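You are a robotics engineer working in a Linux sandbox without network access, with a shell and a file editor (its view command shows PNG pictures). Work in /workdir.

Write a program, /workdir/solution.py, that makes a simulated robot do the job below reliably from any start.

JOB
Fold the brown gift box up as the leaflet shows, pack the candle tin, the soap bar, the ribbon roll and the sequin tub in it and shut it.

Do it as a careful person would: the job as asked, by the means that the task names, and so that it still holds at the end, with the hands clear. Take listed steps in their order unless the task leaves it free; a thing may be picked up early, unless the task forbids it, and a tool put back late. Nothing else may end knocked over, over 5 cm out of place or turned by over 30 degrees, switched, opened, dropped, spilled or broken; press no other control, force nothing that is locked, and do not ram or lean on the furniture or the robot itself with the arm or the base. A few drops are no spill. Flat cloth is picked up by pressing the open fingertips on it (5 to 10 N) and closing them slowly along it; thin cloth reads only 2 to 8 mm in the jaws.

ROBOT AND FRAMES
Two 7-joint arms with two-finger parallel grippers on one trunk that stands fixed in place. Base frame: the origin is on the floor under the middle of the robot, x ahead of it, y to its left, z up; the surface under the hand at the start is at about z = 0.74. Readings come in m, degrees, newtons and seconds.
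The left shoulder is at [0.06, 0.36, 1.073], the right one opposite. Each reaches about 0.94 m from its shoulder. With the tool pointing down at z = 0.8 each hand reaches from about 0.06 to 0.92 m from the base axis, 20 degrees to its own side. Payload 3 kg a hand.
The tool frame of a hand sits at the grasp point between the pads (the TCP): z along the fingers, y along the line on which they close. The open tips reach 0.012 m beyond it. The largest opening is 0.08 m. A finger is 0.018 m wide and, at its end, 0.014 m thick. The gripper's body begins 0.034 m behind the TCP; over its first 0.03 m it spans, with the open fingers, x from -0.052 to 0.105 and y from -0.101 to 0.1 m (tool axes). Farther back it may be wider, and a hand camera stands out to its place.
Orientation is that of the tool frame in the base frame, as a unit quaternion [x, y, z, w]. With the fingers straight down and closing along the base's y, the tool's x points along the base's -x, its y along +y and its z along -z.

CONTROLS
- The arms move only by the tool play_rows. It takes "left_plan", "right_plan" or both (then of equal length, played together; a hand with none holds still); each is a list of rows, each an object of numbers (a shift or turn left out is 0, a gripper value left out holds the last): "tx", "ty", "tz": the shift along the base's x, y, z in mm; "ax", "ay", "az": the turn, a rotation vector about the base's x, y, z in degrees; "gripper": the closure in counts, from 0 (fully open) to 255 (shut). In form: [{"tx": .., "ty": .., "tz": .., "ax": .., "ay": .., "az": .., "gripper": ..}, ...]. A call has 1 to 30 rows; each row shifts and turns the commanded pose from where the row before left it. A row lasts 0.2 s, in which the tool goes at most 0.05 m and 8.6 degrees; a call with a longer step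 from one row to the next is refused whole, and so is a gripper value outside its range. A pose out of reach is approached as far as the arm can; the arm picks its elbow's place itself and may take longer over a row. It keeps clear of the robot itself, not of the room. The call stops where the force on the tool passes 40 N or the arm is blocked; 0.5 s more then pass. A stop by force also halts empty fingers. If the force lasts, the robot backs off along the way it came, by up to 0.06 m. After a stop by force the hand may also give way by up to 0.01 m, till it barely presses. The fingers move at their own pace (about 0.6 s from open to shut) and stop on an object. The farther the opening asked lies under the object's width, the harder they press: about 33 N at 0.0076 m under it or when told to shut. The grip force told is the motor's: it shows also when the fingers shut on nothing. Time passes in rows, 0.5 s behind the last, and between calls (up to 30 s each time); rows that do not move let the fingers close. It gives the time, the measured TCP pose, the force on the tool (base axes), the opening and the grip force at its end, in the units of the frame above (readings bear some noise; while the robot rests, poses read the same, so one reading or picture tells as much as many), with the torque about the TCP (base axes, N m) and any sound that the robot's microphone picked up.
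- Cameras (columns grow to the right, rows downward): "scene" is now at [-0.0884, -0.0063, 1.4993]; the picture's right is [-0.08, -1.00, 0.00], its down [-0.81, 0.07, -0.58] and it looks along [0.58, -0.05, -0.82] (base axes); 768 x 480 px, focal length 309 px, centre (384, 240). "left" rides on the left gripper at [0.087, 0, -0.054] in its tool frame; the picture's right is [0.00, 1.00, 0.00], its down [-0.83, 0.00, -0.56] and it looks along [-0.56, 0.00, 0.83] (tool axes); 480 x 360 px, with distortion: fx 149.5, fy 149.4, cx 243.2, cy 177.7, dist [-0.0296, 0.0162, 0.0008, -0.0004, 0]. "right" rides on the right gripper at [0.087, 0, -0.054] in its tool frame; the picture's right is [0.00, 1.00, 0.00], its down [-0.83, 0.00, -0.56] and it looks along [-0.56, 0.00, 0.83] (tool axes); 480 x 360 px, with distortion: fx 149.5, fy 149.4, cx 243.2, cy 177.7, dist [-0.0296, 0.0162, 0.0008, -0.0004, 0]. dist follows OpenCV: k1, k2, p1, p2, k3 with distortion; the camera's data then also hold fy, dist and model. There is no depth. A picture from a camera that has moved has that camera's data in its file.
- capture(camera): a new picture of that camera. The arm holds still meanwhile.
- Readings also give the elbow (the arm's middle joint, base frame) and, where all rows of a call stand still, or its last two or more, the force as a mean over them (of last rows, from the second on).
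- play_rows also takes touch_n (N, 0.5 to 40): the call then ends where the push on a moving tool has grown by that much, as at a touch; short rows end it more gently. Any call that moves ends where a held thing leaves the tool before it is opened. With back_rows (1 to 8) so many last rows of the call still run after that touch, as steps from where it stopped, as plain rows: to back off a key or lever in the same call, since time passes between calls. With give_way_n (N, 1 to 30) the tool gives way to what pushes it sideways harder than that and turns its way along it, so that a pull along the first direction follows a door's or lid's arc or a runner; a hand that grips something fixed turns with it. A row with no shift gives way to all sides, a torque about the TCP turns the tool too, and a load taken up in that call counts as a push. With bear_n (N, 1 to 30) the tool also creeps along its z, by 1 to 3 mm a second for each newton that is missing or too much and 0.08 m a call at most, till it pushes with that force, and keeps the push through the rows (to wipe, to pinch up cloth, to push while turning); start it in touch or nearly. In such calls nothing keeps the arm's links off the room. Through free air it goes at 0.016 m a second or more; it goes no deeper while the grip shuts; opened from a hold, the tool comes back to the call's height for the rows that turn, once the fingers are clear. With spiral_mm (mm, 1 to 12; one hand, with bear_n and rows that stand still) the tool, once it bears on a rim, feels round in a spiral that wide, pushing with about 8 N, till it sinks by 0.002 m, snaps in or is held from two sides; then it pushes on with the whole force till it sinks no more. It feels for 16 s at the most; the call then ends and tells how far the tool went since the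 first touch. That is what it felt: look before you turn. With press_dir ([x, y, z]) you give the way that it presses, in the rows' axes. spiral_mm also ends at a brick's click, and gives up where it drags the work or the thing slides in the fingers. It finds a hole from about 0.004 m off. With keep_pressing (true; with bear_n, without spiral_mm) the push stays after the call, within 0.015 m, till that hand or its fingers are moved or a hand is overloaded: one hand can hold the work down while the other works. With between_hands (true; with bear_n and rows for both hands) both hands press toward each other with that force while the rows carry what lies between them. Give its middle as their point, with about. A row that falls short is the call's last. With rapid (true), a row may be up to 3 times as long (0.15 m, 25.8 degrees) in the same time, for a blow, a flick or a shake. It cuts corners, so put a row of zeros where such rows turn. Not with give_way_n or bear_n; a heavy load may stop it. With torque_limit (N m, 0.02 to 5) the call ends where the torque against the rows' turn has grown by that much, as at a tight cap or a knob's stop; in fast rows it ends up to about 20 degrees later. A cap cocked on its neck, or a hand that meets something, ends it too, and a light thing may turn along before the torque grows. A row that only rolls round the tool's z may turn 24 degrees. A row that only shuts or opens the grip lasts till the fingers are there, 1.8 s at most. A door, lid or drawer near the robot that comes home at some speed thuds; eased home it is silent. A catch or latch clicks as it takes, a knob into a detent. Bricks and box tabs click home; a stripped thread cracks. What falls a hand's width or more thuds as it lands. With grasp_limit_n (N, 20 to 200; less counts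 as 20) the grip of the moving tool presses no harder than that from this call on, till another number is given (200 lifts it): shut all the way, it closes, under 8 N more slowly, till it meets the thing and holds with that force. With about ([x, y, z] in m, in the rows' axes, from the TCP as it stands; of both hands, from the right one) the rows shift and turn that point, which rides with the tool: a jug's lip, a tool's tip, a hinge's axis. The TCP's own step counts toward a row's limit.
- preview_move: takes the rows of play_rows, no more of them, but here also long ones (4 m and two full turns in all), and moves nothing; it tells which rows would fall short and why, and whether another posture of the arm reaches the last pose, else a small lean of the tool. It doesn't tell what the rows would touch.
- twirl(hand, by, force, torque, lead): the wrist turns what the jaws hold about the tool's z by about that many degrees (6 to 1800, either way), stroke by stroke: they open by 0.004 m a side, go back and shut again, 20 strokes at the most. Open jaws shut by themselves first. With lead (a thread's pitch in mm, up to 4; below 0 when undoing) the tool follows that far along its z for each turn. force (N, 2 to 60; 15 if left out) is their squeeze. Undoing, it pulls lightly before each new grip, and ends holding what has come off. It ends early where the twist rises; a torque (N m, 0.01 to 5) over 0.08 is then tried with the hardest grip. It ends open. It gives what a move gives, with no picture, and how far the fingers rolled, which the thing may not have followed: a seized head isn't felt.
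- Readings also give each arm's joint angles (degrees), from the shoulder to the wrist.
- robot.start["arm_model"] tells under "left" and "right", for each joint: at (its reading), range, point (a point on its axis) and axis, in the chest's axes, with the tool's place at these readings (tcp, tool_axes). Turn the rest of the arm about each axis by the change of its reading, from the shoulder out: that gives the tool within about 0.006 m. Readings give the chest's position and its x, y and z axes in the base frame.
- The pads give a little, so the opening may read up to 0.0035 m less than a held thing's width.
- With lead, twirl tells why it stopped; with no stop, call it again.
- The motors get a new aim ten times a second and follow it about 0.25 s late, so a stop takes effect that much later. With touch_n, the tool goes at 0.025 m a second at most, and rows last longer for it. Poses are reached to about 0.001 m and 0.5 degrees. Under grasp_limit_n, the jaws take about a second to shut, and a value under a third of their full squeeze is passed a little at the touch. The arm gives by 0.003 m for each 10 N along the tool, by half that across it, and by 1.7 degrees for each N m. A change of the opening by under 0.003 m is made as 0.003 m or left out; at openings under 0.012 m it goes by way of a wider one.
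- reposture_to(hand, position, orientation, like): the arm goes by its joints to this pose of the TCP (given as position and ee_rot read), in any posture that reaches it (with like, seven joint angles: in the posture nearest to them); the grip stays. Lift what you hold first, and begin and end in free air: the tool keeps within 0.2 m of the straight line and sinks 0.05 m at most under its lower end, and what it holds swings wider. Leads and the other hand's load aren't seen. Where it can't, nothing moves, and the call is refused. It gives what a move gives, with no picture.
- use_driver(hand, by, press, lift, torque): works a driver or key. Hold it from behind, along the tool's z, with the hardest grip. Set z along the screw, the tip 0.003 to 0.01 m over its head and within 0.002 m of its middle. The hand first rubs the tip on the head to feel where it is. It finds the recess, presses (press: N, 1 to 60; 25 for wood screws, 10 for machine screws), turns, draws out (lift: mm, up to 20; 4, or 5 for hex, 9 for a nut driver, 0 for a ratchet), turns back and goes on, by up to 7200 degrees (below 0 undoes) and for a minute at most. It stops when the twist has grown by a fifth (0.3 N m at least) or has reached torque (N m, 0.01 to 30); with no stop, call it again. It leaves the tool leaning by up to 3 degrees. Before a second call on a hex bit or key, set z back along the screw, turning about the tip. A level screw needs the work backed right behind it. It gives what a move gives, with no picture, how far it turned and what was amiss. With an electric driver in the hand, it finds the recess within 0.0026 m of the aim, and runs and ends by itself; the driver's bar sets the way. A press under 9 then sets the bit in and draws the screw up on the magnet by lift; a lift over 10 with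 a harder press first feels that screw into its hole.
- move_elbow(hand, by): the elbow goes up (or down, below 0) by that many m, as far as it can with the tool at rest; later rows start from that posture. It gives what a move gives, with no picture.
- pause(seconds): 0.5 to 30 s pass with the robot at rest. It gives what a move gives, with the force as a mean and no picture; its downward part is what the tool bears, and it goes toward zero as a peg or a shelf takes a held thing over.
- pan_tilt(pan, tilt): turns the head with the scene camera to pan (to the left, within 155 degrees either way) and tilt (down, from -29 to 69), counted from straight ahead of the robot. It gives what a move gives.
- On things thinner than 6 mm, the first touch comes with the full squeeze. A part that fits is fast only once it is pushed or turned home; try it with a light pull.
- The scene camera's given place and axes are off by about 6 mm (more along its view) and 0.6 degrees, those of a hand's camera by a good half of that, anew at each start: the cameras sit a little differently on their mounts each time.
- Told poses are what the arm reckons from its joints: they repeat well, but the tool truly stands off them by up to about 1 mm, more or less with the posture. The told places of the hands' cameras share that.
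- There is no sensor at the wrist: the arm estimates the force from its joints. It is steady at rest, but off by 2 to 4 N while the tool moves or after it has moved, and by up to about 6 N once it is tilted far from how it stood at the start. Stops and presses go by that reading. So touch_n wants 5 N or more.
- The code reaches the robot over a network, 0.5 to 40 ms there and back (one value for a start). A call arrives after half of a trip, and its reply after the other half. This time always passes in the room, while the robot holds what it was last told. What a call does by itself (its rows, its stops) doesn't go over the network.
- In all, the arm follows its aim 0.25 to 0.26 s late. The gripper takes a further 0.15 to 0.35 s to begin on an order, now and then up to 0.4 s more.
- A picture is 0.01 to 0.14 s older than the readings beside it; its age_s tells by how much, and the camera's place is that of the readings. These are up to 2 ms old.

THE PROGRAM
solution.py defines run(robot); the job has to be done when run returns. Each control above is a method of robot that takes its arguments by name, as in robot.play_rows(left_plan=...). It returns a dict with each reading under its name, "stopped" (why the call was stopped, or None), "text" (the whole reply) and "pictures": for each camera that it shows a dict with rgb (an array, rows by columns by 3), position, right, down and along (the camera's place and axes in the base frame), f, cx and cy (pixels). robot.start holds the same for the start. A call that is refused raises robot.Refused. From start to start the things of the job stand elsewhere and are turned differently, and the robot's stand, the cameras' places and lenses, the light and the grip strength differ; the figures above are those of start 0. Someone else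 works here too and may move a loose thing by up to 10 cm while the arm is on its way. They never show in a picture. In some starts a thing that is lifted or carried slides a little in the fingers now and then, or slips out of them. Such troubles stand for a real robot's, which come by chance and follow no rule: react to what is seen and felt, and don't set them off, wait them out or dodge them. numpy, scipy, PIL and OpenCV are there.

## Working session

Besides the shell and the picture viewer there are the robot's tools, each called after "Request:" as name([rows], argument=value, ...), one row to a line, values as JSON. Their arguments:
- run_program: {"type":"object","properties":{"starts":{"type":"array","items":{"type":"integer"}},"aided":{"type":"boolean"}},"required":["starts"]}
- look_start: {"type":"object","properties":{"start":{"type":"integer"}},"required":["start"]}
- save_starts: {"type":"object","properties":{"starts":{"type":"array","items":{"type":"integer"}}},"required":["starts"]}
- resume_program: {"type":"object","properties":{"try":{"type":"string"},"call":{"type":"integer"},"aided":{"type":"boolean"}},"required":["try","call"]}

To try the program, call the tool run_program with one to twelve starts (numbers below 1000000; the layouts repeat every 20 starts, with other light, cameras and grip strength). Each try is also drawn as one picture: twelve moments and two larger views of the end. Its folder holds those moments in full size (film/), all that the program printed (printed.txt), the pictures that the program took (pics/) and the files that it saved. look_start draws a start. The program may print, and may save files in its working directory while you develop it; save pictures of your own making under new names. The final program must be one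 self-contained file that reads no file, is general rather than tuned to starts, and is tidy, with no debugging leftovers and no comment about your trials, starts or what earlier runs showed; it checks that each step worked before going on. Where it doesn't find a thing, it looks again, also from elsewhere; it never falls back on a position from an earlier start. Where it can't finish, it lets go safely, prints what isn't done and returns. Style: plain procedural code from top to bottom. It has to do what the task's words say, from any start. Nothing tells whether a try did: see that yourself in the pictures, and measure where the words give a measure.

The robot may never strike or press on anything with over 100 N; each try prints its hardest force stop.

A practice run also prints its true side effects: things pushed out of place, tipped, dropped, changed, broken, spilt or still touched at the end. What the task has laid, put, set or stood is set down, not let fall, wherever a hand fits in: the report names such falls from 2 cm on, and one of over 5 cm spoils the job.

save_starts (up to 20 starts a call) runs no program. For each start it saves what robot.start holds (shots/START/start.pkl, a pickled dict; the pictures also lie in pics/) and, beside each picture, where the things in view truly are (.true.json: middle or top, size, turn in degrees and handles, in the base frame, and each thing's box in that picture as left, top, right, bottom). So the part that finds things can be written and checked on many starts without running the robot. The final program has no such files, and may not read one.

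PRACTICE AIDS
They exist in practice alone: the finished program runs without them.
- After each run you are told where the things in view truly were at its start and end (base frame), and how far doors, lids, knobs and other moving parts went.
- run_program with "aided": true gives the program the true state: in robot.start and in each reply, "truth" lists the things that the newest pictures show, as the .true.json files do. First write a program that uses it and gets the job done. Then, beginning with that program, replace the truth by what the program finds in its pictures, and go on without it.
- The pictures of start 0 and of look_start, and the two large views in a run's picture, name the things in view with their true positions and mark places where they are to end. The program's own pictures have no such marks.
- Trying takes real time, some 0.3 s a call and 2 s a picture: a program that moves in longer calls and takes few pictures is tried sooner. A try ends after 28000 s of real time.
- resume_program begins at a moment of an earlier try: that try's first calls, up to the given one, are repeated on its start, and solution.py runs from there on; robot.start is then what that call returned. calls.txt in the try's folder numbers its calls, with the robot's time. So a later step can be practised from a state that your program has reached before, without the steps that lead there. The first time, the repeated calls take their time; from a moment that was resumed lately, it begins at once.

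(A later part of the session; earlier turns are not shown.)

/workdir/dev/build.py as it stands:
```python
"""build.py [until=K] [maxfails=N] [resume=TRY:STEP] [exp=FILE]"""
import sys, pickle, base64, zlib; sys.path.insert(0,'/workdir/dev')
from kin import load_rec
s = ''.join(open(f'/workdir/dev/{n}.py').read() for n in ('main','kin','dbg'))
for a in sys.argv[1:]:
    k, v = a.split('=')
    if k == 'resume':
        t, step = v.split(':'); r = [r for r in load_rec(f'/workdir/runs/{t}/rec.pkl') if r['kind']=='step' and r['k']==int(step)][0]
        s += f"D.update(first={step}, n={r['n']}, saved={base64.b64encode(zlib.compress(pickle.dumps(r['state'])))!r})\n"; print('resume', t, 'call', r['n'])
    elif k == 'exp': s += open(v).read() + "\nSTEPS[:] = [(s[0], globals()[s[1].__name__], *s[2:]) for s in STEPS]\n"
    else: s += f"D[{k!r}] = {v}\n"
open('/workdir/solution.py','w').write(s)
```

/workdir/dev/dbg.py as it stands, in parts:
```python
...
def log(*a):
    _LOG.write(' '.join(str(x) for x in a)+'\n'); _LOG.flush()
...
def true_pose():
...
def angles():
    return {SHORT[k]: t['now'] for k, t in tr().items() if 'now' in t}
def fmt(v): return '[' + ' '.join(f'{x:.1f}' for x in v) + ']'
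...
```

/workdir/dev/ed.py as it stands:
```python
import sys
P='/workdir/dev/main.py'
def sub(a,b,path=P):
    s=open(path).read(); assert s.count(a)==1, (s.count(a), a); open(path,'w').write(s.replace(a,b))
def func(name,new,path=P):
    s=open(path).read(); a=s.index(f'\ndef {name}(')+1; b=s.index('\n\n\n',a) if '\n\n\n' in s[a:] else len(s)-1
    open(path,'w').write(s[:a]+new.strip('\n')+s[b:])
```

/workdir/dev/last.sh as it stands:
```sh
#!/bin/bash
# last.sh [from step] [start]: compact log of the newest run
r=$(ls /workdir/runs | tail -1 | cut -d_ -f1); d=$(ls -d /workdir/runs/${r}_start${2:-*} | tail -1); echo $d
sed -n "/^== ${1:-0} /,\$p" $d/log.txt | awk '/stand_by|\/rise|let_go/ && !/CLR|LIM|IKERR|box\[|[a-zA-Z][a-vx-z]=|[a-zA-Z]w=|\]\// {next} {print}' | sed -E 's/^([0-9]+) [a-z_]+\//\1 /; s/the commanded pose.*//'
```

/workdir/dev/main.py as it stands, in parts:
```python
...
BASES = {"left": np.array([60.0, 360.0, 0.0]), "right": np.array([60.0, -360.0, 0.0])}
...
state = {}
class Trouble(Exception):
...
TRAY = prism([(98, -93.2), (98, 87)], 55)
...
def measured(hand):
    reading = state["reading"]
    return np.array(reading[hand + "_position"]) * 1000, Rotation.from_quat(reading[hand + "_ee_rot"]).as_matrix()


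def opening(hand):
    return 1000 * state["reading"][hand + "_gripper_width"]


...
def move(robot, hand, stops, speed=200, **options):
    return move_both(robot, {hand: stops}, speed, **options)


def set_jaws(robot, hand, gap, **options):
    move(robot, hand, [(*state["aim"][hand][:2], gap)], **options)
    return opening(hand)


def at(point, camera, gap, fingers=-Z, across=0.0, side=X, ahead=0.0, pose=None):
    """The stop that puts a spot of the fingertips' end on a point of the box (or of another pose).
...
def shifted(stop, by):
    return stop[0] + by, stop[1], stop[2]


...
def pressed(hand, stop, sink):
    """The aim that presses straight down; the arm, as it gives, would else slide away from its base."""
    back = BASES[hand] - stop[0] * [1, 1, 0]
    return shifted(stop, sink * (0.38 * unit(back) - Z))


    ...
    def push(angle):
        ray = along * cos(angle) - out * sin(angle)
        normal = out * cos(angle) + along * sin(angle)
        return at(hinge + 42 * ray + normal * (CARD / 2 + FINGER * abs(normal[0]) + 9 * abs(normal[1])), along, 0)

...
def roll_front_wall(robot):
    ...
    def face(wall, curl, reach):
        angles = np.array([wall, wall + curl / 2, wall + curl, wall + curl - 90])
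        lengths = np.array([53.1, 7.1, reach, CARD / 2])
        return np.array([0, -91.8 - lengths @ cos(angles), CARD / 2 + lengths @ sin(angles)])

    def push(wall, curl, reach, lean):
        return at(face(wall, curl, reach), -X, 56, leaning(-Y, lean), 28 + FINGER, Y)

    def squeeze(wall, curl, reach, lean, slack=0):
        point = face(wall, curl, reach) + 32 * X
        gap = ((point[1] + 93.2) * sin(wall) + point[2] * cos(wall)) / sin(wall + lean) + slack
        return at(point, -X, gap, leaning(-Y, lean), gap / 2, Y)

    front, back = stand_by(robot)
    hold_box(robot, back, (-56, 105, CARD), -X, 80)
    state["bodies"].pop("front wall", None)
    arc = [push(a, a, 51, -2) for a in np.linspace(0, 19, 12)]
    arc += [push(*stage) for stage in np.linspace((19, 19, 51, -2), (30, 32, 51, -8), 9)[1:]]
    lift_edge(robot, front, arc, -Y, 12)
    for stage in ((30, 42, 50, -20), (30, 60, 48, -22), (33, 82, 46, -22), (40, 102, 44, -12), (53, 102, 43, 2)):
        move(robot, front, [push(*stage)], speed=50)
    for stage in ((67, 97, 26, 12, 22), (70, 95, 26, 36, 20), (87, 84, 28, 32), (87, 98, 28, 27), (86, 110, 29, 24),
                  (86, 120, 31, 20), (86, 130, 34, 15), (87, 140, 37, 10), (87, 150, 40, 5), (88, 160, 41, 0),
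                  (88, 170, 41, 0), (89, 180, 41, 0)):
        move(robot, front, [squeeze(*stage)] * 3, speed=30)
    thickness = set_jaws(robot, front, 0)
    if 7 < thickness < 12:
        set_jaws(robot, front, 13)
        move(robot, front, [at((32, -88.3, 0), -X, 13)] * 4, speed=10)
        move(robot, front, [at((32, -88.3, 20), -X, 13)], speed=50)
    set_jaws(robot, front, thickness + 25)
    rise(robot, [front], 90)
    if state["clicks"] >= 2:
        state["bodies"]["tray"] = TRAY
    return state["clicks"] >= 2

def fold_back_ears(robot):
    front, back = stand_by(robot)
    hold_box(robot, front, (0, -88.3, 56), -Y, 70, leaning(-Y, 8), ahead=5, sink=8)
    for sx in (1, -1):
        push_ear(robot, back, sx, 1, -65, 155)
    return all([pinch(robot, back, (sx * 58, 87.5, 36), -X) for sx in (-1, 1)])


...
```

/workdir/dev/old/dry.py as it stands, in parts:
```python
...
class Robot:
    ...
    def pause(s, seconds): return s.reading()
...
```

```bash
cd /workdir && dev/py - <<'E'
from ed import *
sub("""    def squeeze(wall, curl, reach, lean, slack=0):
        point = face(wall, curl, reach) + 32 * X
""","""    def squeeze(x, wall, curl, reach, lean, slack=0):
        point = face(wall, curl, reach) + x * X
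""")
s=open(P).read(); a=s.index("    for stage in ((30, 42, 50, -20)"); b=s.index("    thickness = set_jaws")
sub(s[a:b],"""    for stage in ((30, 42, 50, -20), (30, 60, 47, -22), (33, 82, 45, -22), (40, 102, 43, -12), (53, 102, 43, 2)):
        move(robot, front, [push(*stage)], speed=50)
    for stage in ((65, 98, 31, 20, 17), (73, 96, 30, 36, 17), (87, 84, 28, 32)):
        move(robot, front, [squeeze(0, *stage)] * 3, speed=30)
    for stage in ((87, 84, 28, 32), (87, 98, 28, 27), (86, 110, 29, 24), (86, 120, 31, 20), (86, 130, 34, 15),
                  (87, 140, 37, 10), (87, 150, 40, 5), (88, 160, 41, 0), (88, 170, 41, 0), (89, 180, 41, 0)):
        move(robot, front, [squeeze(32, *stage)] * 3, speed=30)
""")
E
python3 dev/build.py resume=052_start8:9 until=13
```

```text
resume 052_start8 call 168
```

Request:
resume_program(try="052_start8", call=168, aided=true)

```text
start 8: the program ran to its end; ended at 365 s after 49 calls; force stops 0; side effects: none; picture: runs/057_start8/film.png
truly, at the start (base frame, m): brown gift box middle [0.542, -0.087, 0.741], turned -1.0 degrees; candle tin middle [0.615, -0.406, 0.753], turned -20.0 degrees; brown gift box inside top [0.542, -0.085, 0.743], turned -1.0 degrees; soap bar middle [0.544, -0.508, 0.752], turned -123.0 degrees; ribbon roll middle [0.587, 0.372, 0.75], turned 12.0 degrees; sequin tub middle [0.688, 0.34, 0.752], turned -95.0 degrees; brown gift box lid flap middle [0.548, 0.253, 0.741], turned to 0.0 degrees (shut 90.0, open 0.0); brown gift box lid middle [0.546, 0.144, 0.741], turned to 0.0 degrees (shut 90.0, open 0.0); brown gift box inner wall middle [0.54, -0.264, 0.741], turned to -0.0 degrees (shut 90.0, open 0.0); brown gift box left lid wing middle [0.433, 0.15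, 0.741], turned to 0.0 degrees (shut 90.0, open 0.0); brown gift box wall top middle [0.54, -0.235, 0.741], turned to -0.0 degrees (shut 90.0, open 0.0); brown gift box front wall middle [0.541, -0.205, 0.741], turned to -0.0 degrees (shut 90.0, open 0.0); brown gift box right lid wing middle [0.659, 0.146, 0.741], turned to 0.0 degrees (shut 90.0, open 0.0); brown gift box back wall middle [0.544, 0.031, 0.741], turned to -0.0 degrees (shut 90.0, open 0.0); brown gift box left front ear middle [0.418, -0.202, 0.741], turned to -0.0 degrees (shut 90.0, open 0.0); brown gift box right front ear middle [0.664, -0.206, 0.741], turned to -0.0 degrees (shut 90.0, open 0.0)
truly, at the end (base frame, m): brown gift box middle [0.498, -0.028, 0.742], turned 0.0 degrees; candle tin middle [0.615, -0.406, 0.753], turned -20.0 degrees; brown gift box inside top [0.498, -0.026, 0.743], turned 0.0 degrees; soap bar middle [0.544, -0.508, 0.752], turned -123.0 degrees; ribbon roll middle [0.585, 0.485, 0.75], turned 13.0 degrees; sequin tub middle [0.693, 0.484, 0.752], turned -95.0 degrees; brown gift box inner wall middle [0.498, -0.13, 0.804], turned to 38.4 degrees (shut 90.0, open 0.0); brown gift box wall top middle [0.498, -0.152, 0.786], turned to 56.3 degrees (shut 90.0, open 0.0); brown gift box right front ear middle [0.565, -0.117, 0.768], turned to 87.8 degrees (shut 90.0, open 0.0); brown gift box left back ear middle [0.384, 0.084, 0.768], turned to -37.0 degrees (shut 90.0, open 0.0); brown gift box front wall middle [0.498, -0.136, 0.762], turned to 50.6 degrees (shut 90.0, open 0.0); brown gift box back wall middle [0.498, 0.091, 0.742], turned to 0.0 degrees (shut 90.0, open 0.0); brown gift box left front ear middle [0.431, -0.116, 0.768], turned to 88.9 degrees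 (shut 90.0, open 0.0); brown gift box left side middle [0.402, -0.028, 0.768], turned to 90.0 degrees (shut 90.0, open 0.0); brown gift box right side middle [0.595, -0.028, 0.768], turned to 90.7 degrees (shut 90.0, open 0.0); brown gift box lid middle [0.499, 0.204, 0.742], turned to -0.0 degrees (shut 90.0, open 0.0)
truly, parts that move: brown gift box lid flap turns from 90 (shut) to 0 (open) degrees: 0 at the start, 0 to 0 on the way, 0 at the end; brown gift box lid turns from 90 (shut) to 0 (open) degrees: 0 at the start, 0 to 0 on the way, -0 at the end; brown gift box inner wall turns from 90 (shut) to 0 (open) degrees: -0 at the start, -0 to 72.8 on the way, 38.4 at the end; brown gift box left lid wing turns from 90 (shut) to 0 (open) degrees: 0 at the start, 0 to 0.1 on the way, 0.1 at the end; brown gift box wall top turns from 90 (shut) to 0 (open) degrees: -0 at the start, -0 to 97.7 on the way, 56.3 at the end; brown gift box front wall turns from 90 (shut) to 0 (open) degrees: -0 at the start, -0 to 89.5 on the way, 50.6 at the end; brown gift box right lid wing turns from 90 (shut) to 0 (open) degrees: 0 at the start, 0 to 0.1 on the way, 0.1 at the end; brown gift box back wall turns from 90 (shut) to 0 (open) degrees: -0 at the start, -0 to -0 on the way, 0 at the end
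```

```bash
cd /workdir && dev/last.sh 9 | cut -c1-200 | awk '$1+0>192 || $1+0==0'
```

```text
/workdir/runs/057_start8
== 9 roll_front_wall
  track moved 1.0 pose [498.1 -27.8 -0.1] err [-0.6 0.6 0.2] Rfe=88
  track moved 0.5 pose [498.3 -28.2 -0.2] err [-0.3 0.2 0.0] Lbe=-37 Rfe=88
193 roll_front_wall t=339 r [-0.4 -138.5 91.3] F[-2.0 -5.6 1.2] w=55.0 fw=35 in=14 top=86
194 roll_front_wall t=340 r [-0.7 -127.2 81.4] F[-1.0 -4.0 2.0] w=55.0 fw=47 in=12 top=88
195 roll_front_wall t=341 r [-0.4 -112.8 69.5] F[0.8 -4.8 0.4] w=55.0 fw=58 in=11 top=86
196 roll_front_wall t=343 r [-0.3 -105.1 59.6] F[0.9 -1.8 1.2] w=55.4 top=89
197 roll_front_wall t=345 r [-0.2 -86.1 67.1] F[2.0 -1.3 0.7] w=39.7 Rfe=89 fw=86 in=7 top=69
198 roll_front_wall t=347 r [31.3 -85.7 67.0] F[-0.4 -1.7 -0.3] w=39.4
199 roll_front_wall t=348 r [31.2 -84.7 61.4] F[0.9 -1.3 2.2] w=39.4 top=82
200 roll_front_wall t=349 r [31.1 -84.3 57.7] F[-0.7 -0.7 1.3] w=36.8 in=10 top=90
201 roll_front_wall t=350 r [31.4 -83.0 54.4] F[-0.1 -1.3 5.5] w=36.5 in=15 top=93
202 roll_front_wall t=352 r [31.5 -81.4 48.1] F[1.2 -0.1 3.1] w=35.8 fw=90 in=26 top=96
203 roll_front_wall t=353 r [31.1 -79.5 42.8] F[0.4 2.3 4.7] w=33.3 in=35
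204 roll_front_wall t=354 r [31.2 -79.9 37.6] F[0.2 1.4 5.2] w=29.8 in=47 top=98
205 roll_front_wall t=355 r [31.2 -81.0 32.7] F[0.2 1.8 3.1] w=24.3 in=59
206 roll_front_wall t=357 r [31.4 -82.7 31.7] F[0.1 5.1 5.9] w=21.8 in=65 top=96
207 roll_front_wall t=358 r [31.3 -83.5 31.7] F[-1.0 7.9 8.0] w=20.2 in=72 top=90
208 set_jaws t=359 r [31.3 -83.6 31.7] F[-0.5 7.5 8.1] w=19.8
209 set_jaws t=360 r [31.0 -83.6 32.8] F[-1.1 1.4 1.5] w=45.4 fw=88 in=62 top=84
210 rise t=361 r [30.5 -89.4 90.9] F[-0.6 -2.5 0.0] w=45.1 Rfe=88 fw=51 in=38 top=56
== FAILED
== end {'in': 38.4, 'top': 56.3, 'Rfe': 87.8, 'Lbe': -37.0, 'fw': 50.6, 'bw': 0.0, 'Lfe': 88.9, 'Ls': 90.0, 'Rs': 90.7, 'lid': -0.0}
```

```bash
cd /workdir && grep -l -i click runs/*/log.txt runs/*/printed.txt; for r in $(grep -l -i click runs/*/log.txt | head -3); do echo $r; grep -i -m1 -B12 -A3 click $r | cut -c1-220; done; grep -n -A42 "def roll_front\|def front_wall" dev/old/fold.py | head -90
```

```text
runs/027_start8/log.txt
runs/027_start8/log.txt
close 14 12 t=174.9 r [ 25.2 -88.1  25.7] F[-0.7 -0.2 -0.9] w=12.2 Lbe=-2 Ls=88 Rs=88 fw=90 in=103 top=76 | box [0.2 0.1 2. ] -1 0 CLR 24 8.18 8.18
close 12 12 t=176.0 r [ 25.2 -88.2  23.5] F[ 0.2  0.  -0.2] w=12.2 Lbe=-2 Ls=89 Rs=89 fw=90 in=102 top=77 | box [0.2 0.1 1. ] -1 0 CLR 24 8.18 8.18
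close 10 12 t=177.1 r [ 25.4 -88.1  23.1] F[-0.2 -0.5  3.1] w=12.2 Lbe=-2 Ls=89 Rs=89 fw=90 in=99 top=80 | box [0.2 0.1 1. ] -1 0 CLR 24 8.18 8.18
  !! ['heard: click, click']
close 8 12 t=178.3 r [ 25.7 -87.9  23. ] F[-1.5 -1.4  6.4] w=12.2 Lbe=-2 Ls=89 Rs=89 fw=90 in=99 top=80 | box [0.2 0.1 1. ] -1 0 CLR 23 8.18 8.18
close 6 12 t=179.4 r [ 25.7 -87.9  23. ] F[-1.3 -0.4 10.7] w=12.2 Lbe=-2 Ls=89 Rs=89 fw=90 in=99 top=80 | box [0.2 0.1 1. ] -1 0 CLR 23 8.18 8.18
close 4 12 t=180.5 r [ 25.4 -87.8  23. ] F[-2.9 -0.9 15. ] w=12.2 Lbe=-2 Ls=89 Rs=89 fw=90 in=97 top=82 | box [0.2 0.1 1. ] -1 0 CLR 23 8.18 8.18
83:def roll_front_wall(robot, hand, x=25, gap=32):
84-    def face(wall, curl, reach):
85-        angles = np.array([wall, wall + curl / 2, wall + curl, wall + curl - 90])
86-        lengths = np.array([53.1, 7.1, reach, CARD / 2])
87-        return np.array([x, -91.8 - lengths @ cos(angles), CARD / 2 + lengths @ sin(angles)])
88-
89-    def outer(point, lean=-2):
90-        return at(point, -X, gap, leaning(-Y, lean), gap / 2 + FINGER, Y)
91-
92-    def inner(point, lean, gap=gap):
93-        return at(point, -X, gap, leaning(-Y, lean), gap / 2, Y)
94-
95-    lift_edge(robot, hand, [outer(face(a, min(a, 18), 51)) for a in np.arange(0, 46, 1.8)], -Y, 12)
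96-    for p, lean in ((face(58, 18, 51) - 9 * Z, 3), (face(72, 18, 42), 8), (face(90, 20, 42), 10), (face(91, 45, 40), 12), (face(91, 75, 38), 15)):
97-        move(robot, hand, [outer(p, lean)], speed=50); rep('wall', hand)
98-    for z, lean in ((58, 15), (48, 12), (38, 8), (30, 4), (22, 0)):
99-        move(robot, hand, [inner((x, -93.2 + gap * cos(lean) - 2, z), lean)], speed=25); rep('roll', hand)
100-    for g in (24, 18, 14):
101-        move(robot, hand, [inner((x, -93.2 + g, 22), 0, g)] * 4, speed=25); rep('close', hand); log(state['reading'][hand + '_grasp_force'])
102-
103-
104-def lid_point(x, wall, lid, along, inward):
105-    angles = np.array([wall, wall + lid, wall + lid + 90])
106-    lengths = np.array([53, along, inward])
107-    return np.array([x, 91.4 + lengths @ cos(angles), CARD / 2 + lengths @ sin(angles)])
108-
109-
110-def front(y, z):
111-    return at((0, y, z), Y, 70, leaning(-Y, 60), ahead=-9)
112-
113-
114-def raise_back_wall(robot, hand, sx):
115-    def pinch(wall, gap):
116-        return at(lid_point(sx * 92, wall, wall / 5, 125, 24), Y, gap, leaning(Y, 20 - wall))
117-
118-    move(robot, hand, over_to(hand, pinch(0, 30))); rep('at wing', hand)
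119-    move(robot, hand, [pinch(0, 0)], grasp_limit_n=20); rep('pinched', hand)
120-    move(robot, hand, [pinch(a, 0) for a in range(5, 56, 5)] + [pinch(55, 0)] * 10, speed=100); rep('raise', hand)
121-    move(robot, hand, [pinch(a, 0) for a in (45, 35, 22)]); rep('back', hand)
122-    move(robot, hand, [pinch(22, 30)], grasp_limit_n=200); rep('open', hand)
123-    move(robot, hand, [shifted(pinch(22, 30), 60 * Z)]); rep('off', hand)
124-
125-
```

```bash
cd /workdir && for r in 025 026 027 028; do echo $r; grep -E "^(roll|close|squee|pinch|shut|low|seat|press)" runs/${r}_start8/log.txt | head -14 | sed -E 's/Lbe=[-0-9]+ //; s/\| box.*//; s/t=[0-9.]+ //' | cut -c1-150; done
```

```text
025
close 27 18 r [ 24.8 -84.6  38.4] F[-0.4 -0.1  2.2] w=20.2 Lfe=90 Ls=90 Rs=90 fw=90 in=62 top=97 
close 29 14 r [ 23.8 -87.7  38.8] F[ 0.1  1.5 -0.8] w=19.5 Lfe=90 Ls=90 Rs=90 fw=89 in=64 top=96 
close 30 10 r [ 24.5 -89.   40.5] F[-1.4  3.2  1.7] w=18.2 Lfe=90 Ls=89 Rs=89 fw=89 in=71 top=91 
close 30 6 r [ 24.5 -89.1  40.5] F[-1.6  2.9  1.9] w=17.9 Lfe=90 Ls=89 Rs=89 fw=89 in=71 top=91 
close 28 6 r [ 24.4 -89.5  39.5] F[-1.7  2.7  3.3] w=17.9 Lfe=90 Ls=89 Rs=89 fw=89 in=72 top=90 
close 25 6 r [ 24.5 -89.5  39. ] F[-3.4  2.1  9.9] w=17.9 Lfe=90 Ls=89 Rs=89 fw=89 in=74 top=89 
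close 25 30 r [ 25.  -80.4  34.6] F[ 0.5 -2.4  0.8] w=30.7 Lfe=91 Ls=89 Rs=89 fw=90 in=63 top=85 
026
close 25 42 r [ 24.3 -73.4  35.7] F[-0.7  0.4  1.6] w=41.9 Ls=89 Rs=89 fw=87 in=58 top=81 
close 14 42 r [ 24.6 -73.4  23.8] F[-0.8 -0.9  1.4] w=41.9 Ls=89 Rs=89 fw=88 in=60 top=80 
close 14 32 r [ 23.6 -78.2  23.8] F[-0.9  1.1  0.2] w=33.0 Ls=89 Rs=89 fw=88 in=72 top=81 
close 14 24 r [ 24.2 -82.5  23.7] F[-1.2  1.  -0.1] w=23.4 Ls=89 Rs=89 fw=89 in=75 top=88 
close 14 18 r [ 25.1 -84.3  25.8] F[ 0.7 -0.9 -0.3] w=20.8 Ls=89 Rs=89 fw=89 in=82 top=84 
close 14 12 r [ 25.  -87.2  26.1] F[ 2.7 -1.2  0.5] w=16.0 Ls=88 Rs=88 fw=89 in=97 top=74 
close 14 0 r [ 24.7 -88.2  25.3] F[ 0.1 -1.1 -1.7] w=9.3 Ls=88 Rs=88 fw=90 in=108 top=72 
close 14 0 r [ 24.8 -88.1  25.4] F[ 0.2 -0.9 -1.7] w=9.3 Ls=88 Rs=88 fw=90 in=108 top=72 
close 14 30 r [ 25.2 -78.4  25.7] F[-0.7 -0.   0. ] w=30.1 Ls=88 Rs=88 fw=90 in=104 top=76 
027
close 14 12 r [ 25.2 -88.1  25.7] F[-0.7 -0.2 -0.9] w=12.2 Ls=88 Rs=88 fw=90 in=103 top=76 
close 12 12 r [ 25.2 -88.2  23.5] F[ 0.2  0.  -0.2] w=12.2 Ls=89 Rs=89 fw=90 in=102 top=77 
close 10 12 r [ 25.4 -88.1  23.1] F[-0.2 -0.5  3.1] w=12.2 Ls=89 Rs=89 fw=90 in=99 top=80 
close 8 12 r [ 25.7 -87.9  23. ] F[-1.5 -1.4  6.4] w=12.2 Ls=89 Rs=89 fw=90 in=99 top=80 
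close 6 12 r [ 25.7 -87.9  23. ] F[-1.3 -0.4 10.7] w=12.2 Ls=89 Rs=89 fw=90 in=99 top=80 
close 4 12 r [ 25.4 -87.8  23. ] F[-2.9 -0.9 15. ] w=12.2 Ls=89 Rs=89 fw=90 in=97 top=82 
close 2 12 r [ 25.4 -87.6  22.5] F[-4.5 -1.  19.3] w=12.5 Ls=89 Rs=89 fw=90 in=93 top=86 
close 0 12 r [ 25.9 -87.4  22.2] F[-5.9 -2.  22.9] w=12.8 Ls=89 Rs=89 fw=90 in=90 top=90 
close 20 12 r [ 24.9 -88.5  31.7] F[-0.6 -1.8 -0.5] w=12.2 Ls=89 Rs=89 fw=90 in=90 top=90 
close 20 30 r [ 24.9 -88.5  31.7] F[-0.9 -2.  -0.7] w=30.1 Ls=89 Rs=89 fw=90 in=90 top=90 
close 70 30 r [ 25.1 -88.2  81.8] F[-0.2 -0.8  0.8] w=30.1 Ls=89 Rs=89 fw=90 in=90 top=90 
028
```

```bash
cd /workdir && dev/py - <<'E'
from ed import *
s=open(P).read(); a=s.index("                  (87, 140, 37, 10)"); b=s.index("    if 7 < thickness < 12:")
sub(s[a:b],"""                  (87, 140, 38, 10), (87, 148, 42, 5), (88, 155, 46, 0)):
        move(robot, front, [squeeze(32, *stage)] * 3, speed=30)
    for _ in range(4):
        move(robot, front, [at((32, -94.5 + gap / 2, 22 - gap / 3), -X, gap) for gap in (24, 24, 20, 20, 16, 16, 12, 12)])
        thickness = set_jaws(robot, front, 0)
        if thickness < 12:
            break
        set_jaws(robot, front, 30)
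        move(robot, front, [squeeze(32, 88, 155, 46, 0)], speed=30)
""")
E
python3 dev/build.py resume=052_start8:9 until=13
```

```text
resume 052_start8 call 168
```

Request:
resume_program(try="052_start8", call=168, aided=true)

```text
start 8: the program ran to its end; ended at 368 s after 51 calls; force stops 0; side effects: none; picture: runs/058_start8/film.png
truly, at the start (base frame, m): brown gift box middle [0.542, -0.087, 0.741], turned -1.0 degrees; candle tin middle [0.615, -0.406, 0.753], turned -20.0 degrees; brown gift box inside top [0.542, -0.085, 0.743], turned -1.0 degrees; soap bar middle [0.544, -0.508, 0.752], turned -123.0 degrees; ribbon roll middle [0.587, 0.372, 0.75], turned 12.0 degrees; sequin tub middle [0.688, 0.34, 0.752], turned -95.0 degrees; brown gift box lid flap middle [0.548, 0.253, 0.741], turned to 0.0 degrees (shut 90.0, open 0.0); brown gift box lid middle [0.546, 0.144, 0.741], turned to 0.0 degrees (shut 90.0, open 0.0); brown gift box inner wall middle [0.54, -0.264, 0.741], turned to -0.0 degrees (shut 90.0, open 0.0); brown gift box left lid wing middle [0.433, 0.15, 0.741], turned to 0.0 degrees (shut 90.0, open 0.0); brown gift box wall top middle [0.54, -0.235, 0.741], turned to -0.0 degrees (shut 90.0, open 0.0); brown gift box front wall middle [0.541, -0.205, 0.741], turned to -0.0 degrees (shut 90.0, open 0.0); brown gift box right lid wing middle [0.659, 0.146, 0.741], turned to 0.0 degrees (shut 90.0, open 0.0); brown gift box back wall middle [0.544, 0.031, 0.741], turned to -0.0 degrees (shut 90.0, open 0.0); brown gift box left front ear middle [0.418, -0.202, 0.741], turned to -0.0 degrees (shut 90.0, open 0.0); brown gift box right front ear middle [0.664, -0.206, 0.741], turned to -0.0 degrees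 (shut 90.0, open 0.0)
truly, at the end (base frame, m): brown gift box middle [0.498, -0.028, 0.741], turned 0.0 degrees; candle tin middle [0.615, -0.406, 0.753], turned -20.0 degrees; brown gift box inside top [0.498, -0.027, 0.743], turned 0.0 degrees; soap bar middle [0.544, -0.508, 0.752], turned -123.0 degrees; ribbon roll middle [0.585, 0.485, 0.75], turned 13.0 degrees; sequin tub middle [0.693, 0.484, 0.752], turned -95.0 degrees; brown gift box wall top middle [0.498, -0.117, 0.796], turned to 69.6 degrees (shut 90.0, open 0.0); brown gift box inner wall middle [0.498, -0.113, 0.771], turned to 108.6 degrees (shut 90.0, open 0.0); brown gift box front wall middle [0.498, -0.12, 0.768], turned to 89.8 degrees (shut 90.0, open 0.0); brown gift box left back ear middle [0.384, 0.084, 0.768], turned to -37.0 degrees (shut 90.0, open 0.0); brown gift box back wall middle [0.499, 0.09, 0.742], turned to 0.0 degrees (shut 90.0, open 0.0); brown gift box left side middle [0.402, -0.028, 0.768], turned to 90.0 degrees (shut 90.0, open 0.0); brown gift box right side middle [0.594, -0.029, 0.768], turned to 90.6 degrees (shut 90.0, open 0.0); brown gift box lid middle [0.499, 0.203, 0.742], turned to -0.0 degrees (shut 90.0, open 0.0); brown gift box left lid wing middle [0.386, 0.207, 0.742], turned to 0.1 degrees (shut 90.0, open 0.0); brown gift box right back ear middle [0.612, 0.083, 0.768], turned to -35.3 degrees (shut 90.0, open 0.0)
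truly, parts that move: brown gift box lid flap turns from 90 (shut) to 0 (open) degrees: 0 at the start, 0 to 0 on the way, 0 at the end; brown gift box lid turns from 90 (shut) to 0 (open) degrees: 0 at the start, 0 to 0 on the way, -0 at the end; brown gift box inner wall turns from 90 (shut) to 0 (open) degrees: -0 at the start, -0 to 109.2 on the way, 108.6 at the end; brown gift box left lid wing turns from 90 (shut) to 0 (open) degrees: 0 at the start, 0 to 0.1 on the way, 0.1 at the end; brown gift box wall top turns from 90 (shut) to 0 (open) degrees: -0 at the start, -0 to 97.3 on the way, 69.6 at the end; brown gift box front wall turns from 90 (shut) to 0 (open) degrees: -0 at the start, -0 to 90.2 on the way, 89.8 at the end; brown gift box right lid wing turns from 90 (shut) to 0 (open) degrees: 0 at the start, 0 to 0.1 on the way, 0.1 at the end; brown gift box back wall turns from 90 (shut) to 0 (open) degrees: -0 at the start, -0 to 0.5 on the way, 0 at the end
```

```bash
cd /workdir && dev/last.sh 9 | cut -c1-200 | awk '$1+0>202 || $1+0==0'
```

```text
/workdir/runs/058_start8
== 9 roll_front_wall
  track moved 1.0 pose [498.1 -27.9 -0.1] err [-0.6 0.6 0.2] Rfe=88
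  track moved 0.5 pose [498.2 -28.2 -0.2] err [-0.4 0.2 -0.0] Lbe=-37 Rfe=88
203 roll_front_wall t=352 r [32.7 -79.2 42.3] F[0.9 -0.2 4.7] w=33.9 fw=88 in=37 top=97
204 roll_front_wall t=353 r [32.7 -78.6 36.9] F[2.8 -0.3 4.8] w=31.4 in=46
205 roll_front_wall t=354 r [33.0 -78.8 31.2] F[2.5 -1.4 4.2] w=29.1 in=55
206 roll_front_wall t=356 r [31.2 -85.9 30.8] F[-0.0 5.1 -0.3] w=17.9 in=87 top=80
207 set_jaws t=357 r [32.1 -89.4 30.5] F[1.3 -2.3 -0.9] w=9.3 fw=90 in=109 top=71
208 set_jaws t=359 r [32.2 -88.3 30.7] F[1.1 0.0 -1.3] w=13.1 top=70
209 roll_front_wall t=362 r [32.8 -88.1 24.3] F[-9.8 -5.4 25.5] w=13.1
210 roll_front_wall t=363 r [31.8 -88.7 32.3] F[0.0 -0.4 0.5] w=13.1
211 set_jaws t=364 r [31.6 -88.7 32.4] F[-0.2 -0.4 0.6] w=34.2
== FAILED
== end {'top': 69.6, 'in': 108.6, 'fw': 89.8, 'Lbe': -37.0, 'Rfe': 89.6, 'bw': 0.0, 'Lfe': 89.6, 'Ls': 90.0, 'Rs': 90.6, 'lid': -0.0, 'Lw': 0.1, 'Rbe': -35.3}
```

```bash
cd /workdir && dev/py - <<'E'
from ed import *
s=open(P).read(); a=s.index("    for _ in range(4):\n        move(robot, front, [at((32, -94.5"); b=s.index("def fold_back_ears")
sub(s[a:b],"""    for _ in range(4):
        if seat_tabs(robot, front):
            state["bodies"]["tray"] = TRAY
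            return True
    return False


def seat_tabs(robot, hand):
    \"\"\"Squeeze the doubled wall, rising so that its tabs ride over the floor, and press it down till both click.\"\"\"
    state["clicks"] = 0
    move(robot, hand, [at((32, -94.5 + gap / 2, 22 - gap / 3), -X, gap) for gap in np.repeat((28, 24, 20, 16, 12), 2)], speed=30)
    if 7 < set_jaws(robot, hand, 0) < 12:
        on_wall = at((32, -91, 10), -X, 13)
        move(robot, hand, [shifted(on_wall, 8 * Z)] * 4 + [on_wall] + [pressed(hand, on_wall, 10)] * 4, speed=10)
    move(robot, hand, [at((32, -88.5, 20), -X, 13), *[at((32, -86, 20), -X, 32)] * 4], speed=30)
    return state["clicks"] >= 2


""")
E
python3 dev/build.py resume=052_start8:9 until=13
```

```text
resume 052_start8 call 168
```

Request:
resume_program(try="052_start8", call=168, aided=true)

```text
start 8: the program ran to its end; ended at 402 s after 60 calls; force stops 0; side effects: none; picture: runs/059_start8/film.png
truly, at the start (base frame, m): brown gift box middle [0.542, -0.087, 0.741], turned -1.0 degrees; candle tin middle [0.615, -0.406, 0.753], turned -20.0 degrees; brown gift box inside top [0.542, -0.085, 0.743], turned -1.0 degrees; soap bar middle [0.544, -0.508, 0.752], turned -123.0 degrees; ribbon roll middle [0.587, 0.372, 0.75], turned 12.0 degrees; sequin tub middle [0.688, 0.34, 0.752], turned -95.0 degrees; brown gift box lid flap middle [0.548, 0.253, 0.741], turned to 0.0 degrees (shut 90.0, open 0.0); brown gift box lid middle [0.546, 0.144, 0.741], turned to 0.0 degrees (shut 90.0, open 0.0); brown gift box inner wall middle [0.54, -0.264, 0.741], turned to -0.0 degrees (shut 90.0, open 0.0); brown gift box left lid wing middle [0.433, 0.15, 0.741], turned to 0.0 degrees (shut 90.0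, open 0.0); brown gift box wall top middle [0.54, -0.235, 0.741], turned to -0.0 degrees (shut 90.0, open 0.0); brown gift box front wall middle [0.541, -0.205, 0.741], turned to -0.0 degrees (shut 90.0, open 0.0); brown gift box right lid wing middle [0.659, 0.146, 0.741], turned to 0.0 degrees (shut 90.0, open 0.0); brown gift box back wall middle [0.544, 0.031, 0.741], turned to -0.0 degrees (shut 90.0, open 0.0); brown gift box left front ear middle [0.418, -0.202, 0.741], turned to -0.0 degrees (shut 90.0, open 0.0); brown gift box right front ear middle [0.664, -0.206, 0.741], turned to -0.0 degrees (shut 90.0, open 0.0)
truly, at the end (base frame, m): brown gift box middle [0.499, -0.028, 0.741], turned 0.0 degrees; candle tin middle [0.615, -0.406, 0.753], turned -20.0 degrees; brown gift box inside top [0.499, -0.026, 0.743], turned 0.0 degrees; soap bar middle [0.544, -0.508, 0.752], turned -123.0 degrees; ribbon roll middle [0.585, 0.485, 0.75], turned 13.0 degrees; sequin tub middle [0.693, 0.484, 0.752], turned -95.0 degrees; brown gift box wall top middle [0.499, -0.116, 0.796], turned to 69.6 degrees (shut 90.0, open 0.0); brown gift box inner wall middle [0.499, -0.112, 0.771], turned to 108.7 degrees (shut 90.0, open 0.0); brown gift box front wall middle [0.499, -0.12, 0.768], turned to 89.8 degrees (shut 90.0, open 0.0); brown gift box left back ear middle [0.384, 0.084, 0.768], turned to -36.9 degrees (shut 90.0, open 0.0); brown gift box back wall middle [0.499, 0.09, 0.741], turned to 0.0 degrees (shut 90.0, open 0.0); brown gift box left side middle [0.402, -0.028, 0.768], turned to 90.0 degrees (shut 90.0, open 0.0); brown gift box right side middle [0.595, -0.028, 0.768], turned to 90.6 degrees (shut 90.0, open 0.0); brown gift box lid middle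 [0.498, 0.203, 0.741], turned to -0.0 degrees (shut 90.0, open 0.0); brown gift box left lid wing middle [0.386, 0.207, 0.742], turned to 0.1 degrees (shut 90.0, open 0.0); brown gift box right back ear middle [0.612, 0.084, 0.768], turned to -35.3 degrees (shut 90.0, open 0.0)
truly, parts that move: brown gift box lid flap turns from 90 (shut) to 0 (open) degrees: 0 at the start, 0 to 0 on the way, 0 at the end; brown gift box lid turns from 90 (shut) to 0 (open) degrees: 0 at the start, 0 to 0 on the way, -0 at the end; brown gift box inner wall turns from 90 (shut) to 0 (open) degrees: -0 at the start, -0 to 110.3 on the way, 108.7 at the end; brown gift box left lid wing turns from 90 (shut) to 0 (open) degrees: 0 at the start, 0 to 0.1 on the way, 0.1 at the end; brown gift box wall top turns from 90 (shut) to 0 (open) degrees: -0 at the start, -0 to 97.3 on the way, 69.6 at the end; brown gift box front wall turns from 90 (shut) to 0 (open) degrees: -0 at the start, -0 to 90 on the way, 89.8 at the end; brown gift box right lid wing turns from 90 (shut) to 0 (open) degrees: 0 at the start, 0 to 0.1 on the way, 0.1 at the end; brown gift box back wall turns from 90 (shut) to 0 (open) degrees: -0 at the start, -0 to 0.8 on the way, 0 at the end
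```

```bash
cd /workdir && dev/last.sh 9 | cut -c1-200 | awk '$1+0>204 || $1+0==0'
```

```text
/workdir/runs/059_start8
== 9 roll_front_wall
  track moved 0.9 pose [498.0 -28.2 -0.1] err [-0.7 0.3 0.2] Rfe=88
  track moved 0.3 pose [498.0 -28.5 -0.1] err [-0.5 0.0 0.0] Lbe=-37 Rfe=88
205 roll_front_wall t=356 r [33.4 -78.5 30.1] F[-0.2 1.2 4.3] w=29.1 in=55
206 seat_tabs t=358 r [31.5 -85.7 29.8] F[-1.2 5.8 -1.5] w=16.3 in=93 top=77
207 set_jaws t=360 r [32.6 -89.0 29.9] F[-0.6 -3.2 -2.8] w=9.3 fw=90 in=109 top=71
208 seat_tabs t=364 r [32.6 -90.2 24.1] F[-1.1 0.2 25.3] w=13.4 top=70
209 seat_tabs t=366 r [31.8 -86.3 32.7] F[0.2 -1.7 0.2] w=31.4
210 seat_tabs t=369 r [31.9 -87.2 29.8] F[0.6 1.9 -2.5] w=13.8 in=102 top=72
211 set_jaws t=370 r [32.2 -89.1 29.8] F[-0.2 -3.4 -3.5] w=9.3 in=110
212 seat_tabs t=375 r [32.7 -90.2 24.2] F[1.9 1.5 24.2] w=13.4 top=70
213 seat_tabs t=377 r [32.0 -85.7 32.1] F[1.1 -2.8 -0.8] w=32.3
214 seat_tabs t=380 r [31.5 -86.4 29.4] F[-1.8 3.9 -3.5] w=14.1 in=101 top=72
215 set_jaws t=381 r [31.8 -88.5 29.2] F[0.1 -2.5 -1.9] w=9.3 in=110 top=70
216 seat_tabs t=385 r [32.0 -89.7 24.3] F[1.3 2.9 27.0] w=13.1
217 seat_tabs t=387 r [31.5 -86.0 31.9] F[0.2 -1.7 -0.8] w=32.3
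218 seat_tabs t=390 r [31.3 -86.3 28.9] F[-3.2 -0.5 -2.6] w=13.4 in=103
219 set_jaws t=391 r [31.7 -88.3 28.5] F[0.2 -3.8 -2.9] w=9.3 in=110
220 seat_tabs t=396 r [31.5 -89.4 24.2] F[-2.3 1.7 25.6] w=13.1 in=109
221 seat_tabs t=398 r [30.8 -85.3 31.6] F[-1.0 -1.4 0.2] w=32.3
== FAILED
== end {'top': 69.6, 'in': 108.7, 'fw': 89.8, 'Lbe': -36.9, 'Rfe': 89.6, 'bw': 0.0, 'Lfe': 89.6, 'Ls': 90.0, 'Rs': 90.6, 'lid': -0.0, 'Lw': 0.1, 'Rbe': -35.3}
```

```bash
cd /workdir && cat > /tmp/e.py <<'E'
def fine(s): log('   ', s, {k: v for k, v in angles().items() if k in ('fw','top','in')})
def roll_front_wall(robot):
    hand = 'right'; state['reading'] = robot.pause(seconds=0.5)
    state['aim'] = {h: (*measured(h), opening(h)) for h in BASES}; state['box'] = np.array([498.0,-28.5,-0.1])
    for y in (-88.5, -90, -91.5, -93):
        move(robot, hand, [at((32, -89, 16), -X, 0)]*8, speed=30); fine('shut')
        move(robot, hand, [at((32, y, 16), -X, 13)]*6, speed=30); fine('13')
        move(robot, hand, [pressed(hand, at((32, y, 10), -X, 13), 4)]*3, speed=30); fine('press')
    move(robot, hand, [pressed(hand, at((32, -89, 10), -X, 0), 4)]*8, speed=30); fine('press shut')
    move(robot, hand, [pressed(hand, at((32, -89, 10), -X, 16), 4)]*6, speed=30); fine('press open')
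    move(robot, hand, [at((32, -89, 20), -X, 30)]*6, speed=30); fine('open')
E
python3 dev/build.py resume=052_start8:9 until=9 exp=/tmp/e.py
```

```text
resume 052_start8 call 168
```

Request:
resume_program(try="059_start8", call=209, aided=true)

```text
start 8: the program ran to its end; ended at 388 s after 18 calls; force stops 1, the hardest at 40 N; side effects: none; picture: runs/060_start8/film.png
truly, at the start (base frame, m): brown gift box middle [0.542, -0.087, 0.741], turned -1.0 degrees; candle tin middle [0.615, -0.406, 0.753], turned -20.0 degrees; brown gift box inside top [0.542, -0.085, 0.743], turned -1.0 degrees; soap bar middle [0.544, -0.508, 0.752], turned -123.0 degrees; ribbon roll middle [0.587, 0.372, 0.75], turned 12.0 degrees; sequin tub middle [0.688, 0.34, 0.752], turned -95.0 degrees; brown gift box lid flap middle [0.548, 0.253, 0.741], turned to 0.0 degrees (shut 90.0, open 0.0); brown gift box lid middle [0.546, 0.144, 0.741], turned to 0.0 degrees (shut 90.0, open 0.0); brown gift box inner wall middle [0.54, -0.264, 0.741], turned to -0.0 degrees (shut 90.0, open 0.0); brown gift box left lid wing middle [0.433, 0.15, 0.741], turned to 0.0 degrees (shut 90.0, open 0.0); brown gift box wall top middle [0.54, -0.235, 0.741], turned to -0.0 degrees (shut 90.0, open 0.0); brown gift box front wall middle [0.541, -0.205, 0.741], turned to -0.0 degrees (shut 90.0, open 0.0); brown gift box right lid wing middle [0.659, 0.146, 0.741], turned to 0.0 degrees (shut 90.0, open 0.0); brown gift box back wall middle [0.544, 0.031, 0.741], turned to -0.0 degrees (shut 90.0, open 0.0); brown gift box left front ear middle [0.418, -0.202, 0.741], turned to -0.0 degrees (shut 90.0, open 0.0); brown gift box right front ear middle [0.664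, -0.206, 0.741], turned to -0.0 degrees (shut 90.0, open 0.0)
truly, at the end (base frame, m): brown gift box middle [0.498, -0.029, 0.742], turned 0.0 degrees; candle tin middle [0.615, -0.406, 0.753], turned -20.0 degrees; brown gift box inside top [0.498, -0.028, 0.743], turned 0.0 degrees; soap bar middle [0.544, -0.508, 0.752], turned -123.0 degrees; ribbon roll middle [0.585, 0.485, 0.75], turned 13.0 degrees; sequin tub middle [0.693, 0.484, 0.752], turned -95.0 degrees; brown gift box wall top middle [0.498, -0.118, 0.795], turned to 82.2 degrees (shut 90.0, open 0.0); brown gift box inner wall middle [0.498, -0.114, 0.769], turned to 97.0 degrees (shut 90.0, open 0.0); brown gift box front wall middle [0.498, -0.121, 0.768], turned to 89.5 degrees (shut 90.0, open 0.0); brown gift box left back ear middle [0.384, 0.082, 0.768], turned to -37.0 degrees (shut 90.0, open 0.0); brown gift box back wall middle [0.499, 0.089, 0.742], turned to -0.1 degrees (shut 90.0, open 0.0); brown gift box right side middle [0.595, -0.03, 0.768], turned to 90.6 degrees (shut 90.0, open 0.0); brown gift box left side middle [0.402, -0.029, 0.768], turned to 90.0 degrees (shut 90.0, open 0.0); brown gift box lid middle [0.499, 0.202, 0.741], turned to 0.0 degrees (shut 90.0, open 0.0); brown gift box left lid wing middle [0.386, 0.205, 0.742], turned to 0.1 degrees (shut 90.0, open 0.0); brown gift box right back ear middle [0.612, 0.083, 0.768], turned to -35.3 degrees (shut 90.0, open 0.0)
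truly, parts that move: brown gift box lid flap turns from 90 (shut) to 0 (open) degrees: 0 at the start, 0 to 0 on the way, 0 at the end; brown gift box lid turns from 90 (shut) to 0 (open) degrees: 0 at the start, 0 to 0.1 on the way, 0 at the end; brown gift box inner wall turns from 90 (shut) to 0 (open) degrees: -0 at the start, -0 to 110.2 on the way, 97 at the end; brown gift box left lid wing turns from 90 (shut) to 0 (open) degrees: 0 at the start, 0 to 0.1 on the way, 0.1 at the end; brown gift box wall top turns from 90 (shut) to 0 (open) degrees: -0 at the start, -0 to 97.3 on the way, 82.2 at the end; brown gift box front wall turns from 90 (shut) to 0 (open) degrees: -0 at the start, -0 to 90 on the way, 89.5 at the end; brown gift box right lid wing turns from 90 (shut) to 0 (open) degrees: 0 at the start, 0 to 0.1 on the way, 0.1 at the end; brown gift box back wall turns from 90 (shut) to 0 (open) degrees: -0 at the start, -0.1 to 0.7 on the way, -0.1 at the end
```

```bash
cd /workdir && dev/last.sh 9 | cut -c1-200 | sed 's/roll_front_wall//'
```

```text
/workdir/runs/060_start8
== 9 
169  t=367 (hold F[0.4 1.8 21.3]) Lbe=-37 Lfe=90 Ls=90 Rfe=90 Rs=91 fw=90 in=109 top=70 box[-0.0 -0.0 -0.0]
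170  t=369 r [32.5 -89.4 27.9] F[0.8 -1.1 1.0] w=9.3
    shut {'fw': 90.0, 'in': 110.2, 'top': 69.8}
171  t=371 r [32.2 -88.7 28.0] F[-0.6 -1.6 0.3] w=13.1
    13 {'in': 108.9, 'fw': 89.8, 'top': 69.5}
172  t=372 r [32.2 -88.4 24.2] F[-2.0 -1.7 15.0] w=13.1
    press {'fw': 89.8, 'in': 108.8, 'top': 69.6}
173  t=375 r [32.1 -89.0 26.6] F[0.1 -3.8 -3.0] w=9.3
    shut {'fw': 90.0, 'in': 110.0, 'top': 70.1}
174  t=376 r [32.4 -90.0 27.9] F[-0.2 -0.3 0.2] w=13.1
    13 {'fw': 89.8, 'in': 108.9, 'top': 69.5}
175  t=378 r [32.2 -89.6 24.4] F[-3.2 -2.6 14.3] w=13.1
    press {'fw': 89.8, 'in': 108.8, 'top': 69.6}
176  t=380 r [32.1 -88.8 26.5] F[-2.4 1.4 -0.8] w=9.3 top=71
    shut {'fw': 89.9, 'in': 109.1, 'top': 71.0}
177  t=382 r [33.0 -90.7 27.8] F[0.4 2.1 -0.3] w=13.4 in=104 top=76
    13 {'fw': 89.7, 'in': 103.6, 'top': 75.7}
178  t=383 r [31.8 -91.1 23.1] F[-2.6 2.2 12.3] w=13.4 in=98 top=82
  !! ['heard: click, click']
    press {'fw': 89.6, 'in': 98.5, 'top': 81.8}
179  t=384 r [31.5 -90.0 23.1] F[-0.2 -1.8 -0.9] w=9.3 (hold F[-3.5 2.3 -0.5])
  !! ['stopped in row 3 (left hand): the force on the tool passed its limit at 40 N (the readings are from after the stop); 
== TROUBLE a hand met something
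182 set_jaws t=387 r [31.5 -90.0 23.1] F[-1.2 -1.9 -0.9] w=49.3 in=97
== end {'top': 82.2, 'in': 97.0, 'fw': 89.5, 'Rfe': 89.6, 'Lbe': -37.0, 'Lfe': 89.6, 'bw': -0.1, 'Rs': 90.6, 'Ls': 90.0, 'lid': 0.0, 'Lw': 0.1, 'Rbe': -35.3}
```

```bash
cd /workdir && grep -B3 "limit at 40 N" runs/0[0-4]*/log.txt | cut -c1-230; grep "limit at" runs/060*/log.txt; ls runs/060_start8/film
```

```text
runs/018_start8/log.txt-bent t=59.9 r [-77.2 -72.4  33.6] F[ 0.2 -0.3 -0.1] w=0.0 Rbe=-8 Rs=75 | box [ 4.3 -1.4  1. ] -1 0 CLR 36 8.18 8.3
runs/018_start8/log.txt-bent t=60.8 r [-72.8 -72.1  24.2] F[-0.4 -1.6  0.5] w=0.0 Rbe=-8 Rs=75 | box [ 4.3 -1.4  1. ] -1 0 CLR 33 8.18 8.3
runs/018_start8/log.txt-done t=62.9 r [-118.8  -72.1   89.1] F[ 0.4  0.  -1.5] w=0.0 Rbe=-8 Rs=75 | box [ 4.3 -1.4  1. ] -1 0 CLR 36 8.18 8.3 LIM 12 r4
runs/018_start8/log.txt:  !! ['stops so far: 1, the hardest at 40 N', 'stopped in row 11 (left hand): the force on the tool passed its limit at 40 N (the readings are from after the stop); the commanded pose is now the measured on
--
runs/021_start8/log.txt-drag 0 6 20 t=21.7 r [ 3.7 55.7 15.6] F[ 4.5 -3.  13.7] w=0.0  | box [ 4.1 24.4  1. ] -1 0
runs/021_start8/log.txt-drag 0 6 20 t=23.7 r [ 0.2 34.  15.6] F[-0.9  5.5 12.1] w=0.0  | box [0.5 3.3 1. ] -1 0
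runs/021_start8/log.txt-hold t=26.2 r [ 0.3 30.7 15.5] F[-6.9 -4.3 26.4] w=0.0  | box [ 0.5 -1.5  1. ] -1 0
runs/021_start8/log.txt:  !! ['stops so far: 1, the hardest at 40 N', 'stopped in row 8 (right hand): the force on the tool passed its limit at 40 N (the readings are from after the stop); the commanded pose is now the measured on
--
runs/021_start8/log.txt-  !! ['stops so far: 1, the hardest at 40 N']
runs/021_start8/log.txt-rot -5 t=60.8 l [ 18.  228.1  14.6] F[-9.8  4.3 15.4] w=0.0  | box [3.7 0.5 1. ] -4 0 CLR 26 8.18 8.18
runs/021_start8/log.txt-[552.9 -81.   -3.8]
runs/021_start8/log.txt:  !! ['stops so far: 2, the hardest at 40 N', 'stopped in row 3 (left hand): the force on the tool passed its limit at 40 N (the readings are from after the stop); the commanded pose is now the measured one
--
runs/046_start8/log.txt-180 roll_front_wall/lift_edge t=313 r [25.0 -237.1 14.2] F[2.6 -13.6 0.7] w=42.2
runs/046_start8/log.txt-181 roll_front_wall/lift_edge t=316 r [25.3 -220.2 67.3] F[0.8 -8.0 1.3] w=42.9 fw=15 in=14 top=16
runs/046_start8/log.txt-182 roll_front_wall/lift_edge t=317 r [24.4 -222.9 66.1] F[-1.1 -3.2 0.6] w=43.8 fw=0 in=-1 top=1
runs/046_start8/log.txt:  !! ['stopped in row 2 (left hand): the force on the tool passed its limit at 40 N (the readings are from after the stop); the commanded pose is now the measured one']
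  !! ['stopped in row 3 (left hand): the force on the tool passed its limit at 40 N (the readings are from after the stop); the commanded pose is now the measured one']
00_295s.png
01_311s.png
02_311s.png
03_328s.png
04_345s.png
05_345s.png
06_364s.png
07_364s.png
08_383s.png
09_388s.png
10_388s.png
11_388s.png
```

```bash
cd /workdir && cat > /tmp/e.py <<'E'
def fine(s): log('   ', s, fmt(state['reading']['left_force']), fmt(1000*np.array(state['reading']['left_torque'])), fmt(measured('left')[0]), fmt(true_pose()))
def roll_front_wall(robot):
    hand = 'right'; state['reading'] = robot.pause(seconds=0.5)
    state['aim'] = {h: (*measured(h), opening(h)) for h in BASES}; state['box'] = np.array([498.0,-28.5,-0.1])
    for y, z in ((-89,14),(-89,14),(-89,17),(-89,20),(-89,14),(-91,14),(-93,14),(-95,14),(-97,14),(-100,14),(-104,14),(-85,14)):
        move(robot, hand, [at((32, y, z), -X, 0)]*3, speed=30); fine('')
E
python3 dev/build.py resume=052_start8:9 until=9 exp=/tmp/e.py
```

```text
resume 052_start8 call 168
```

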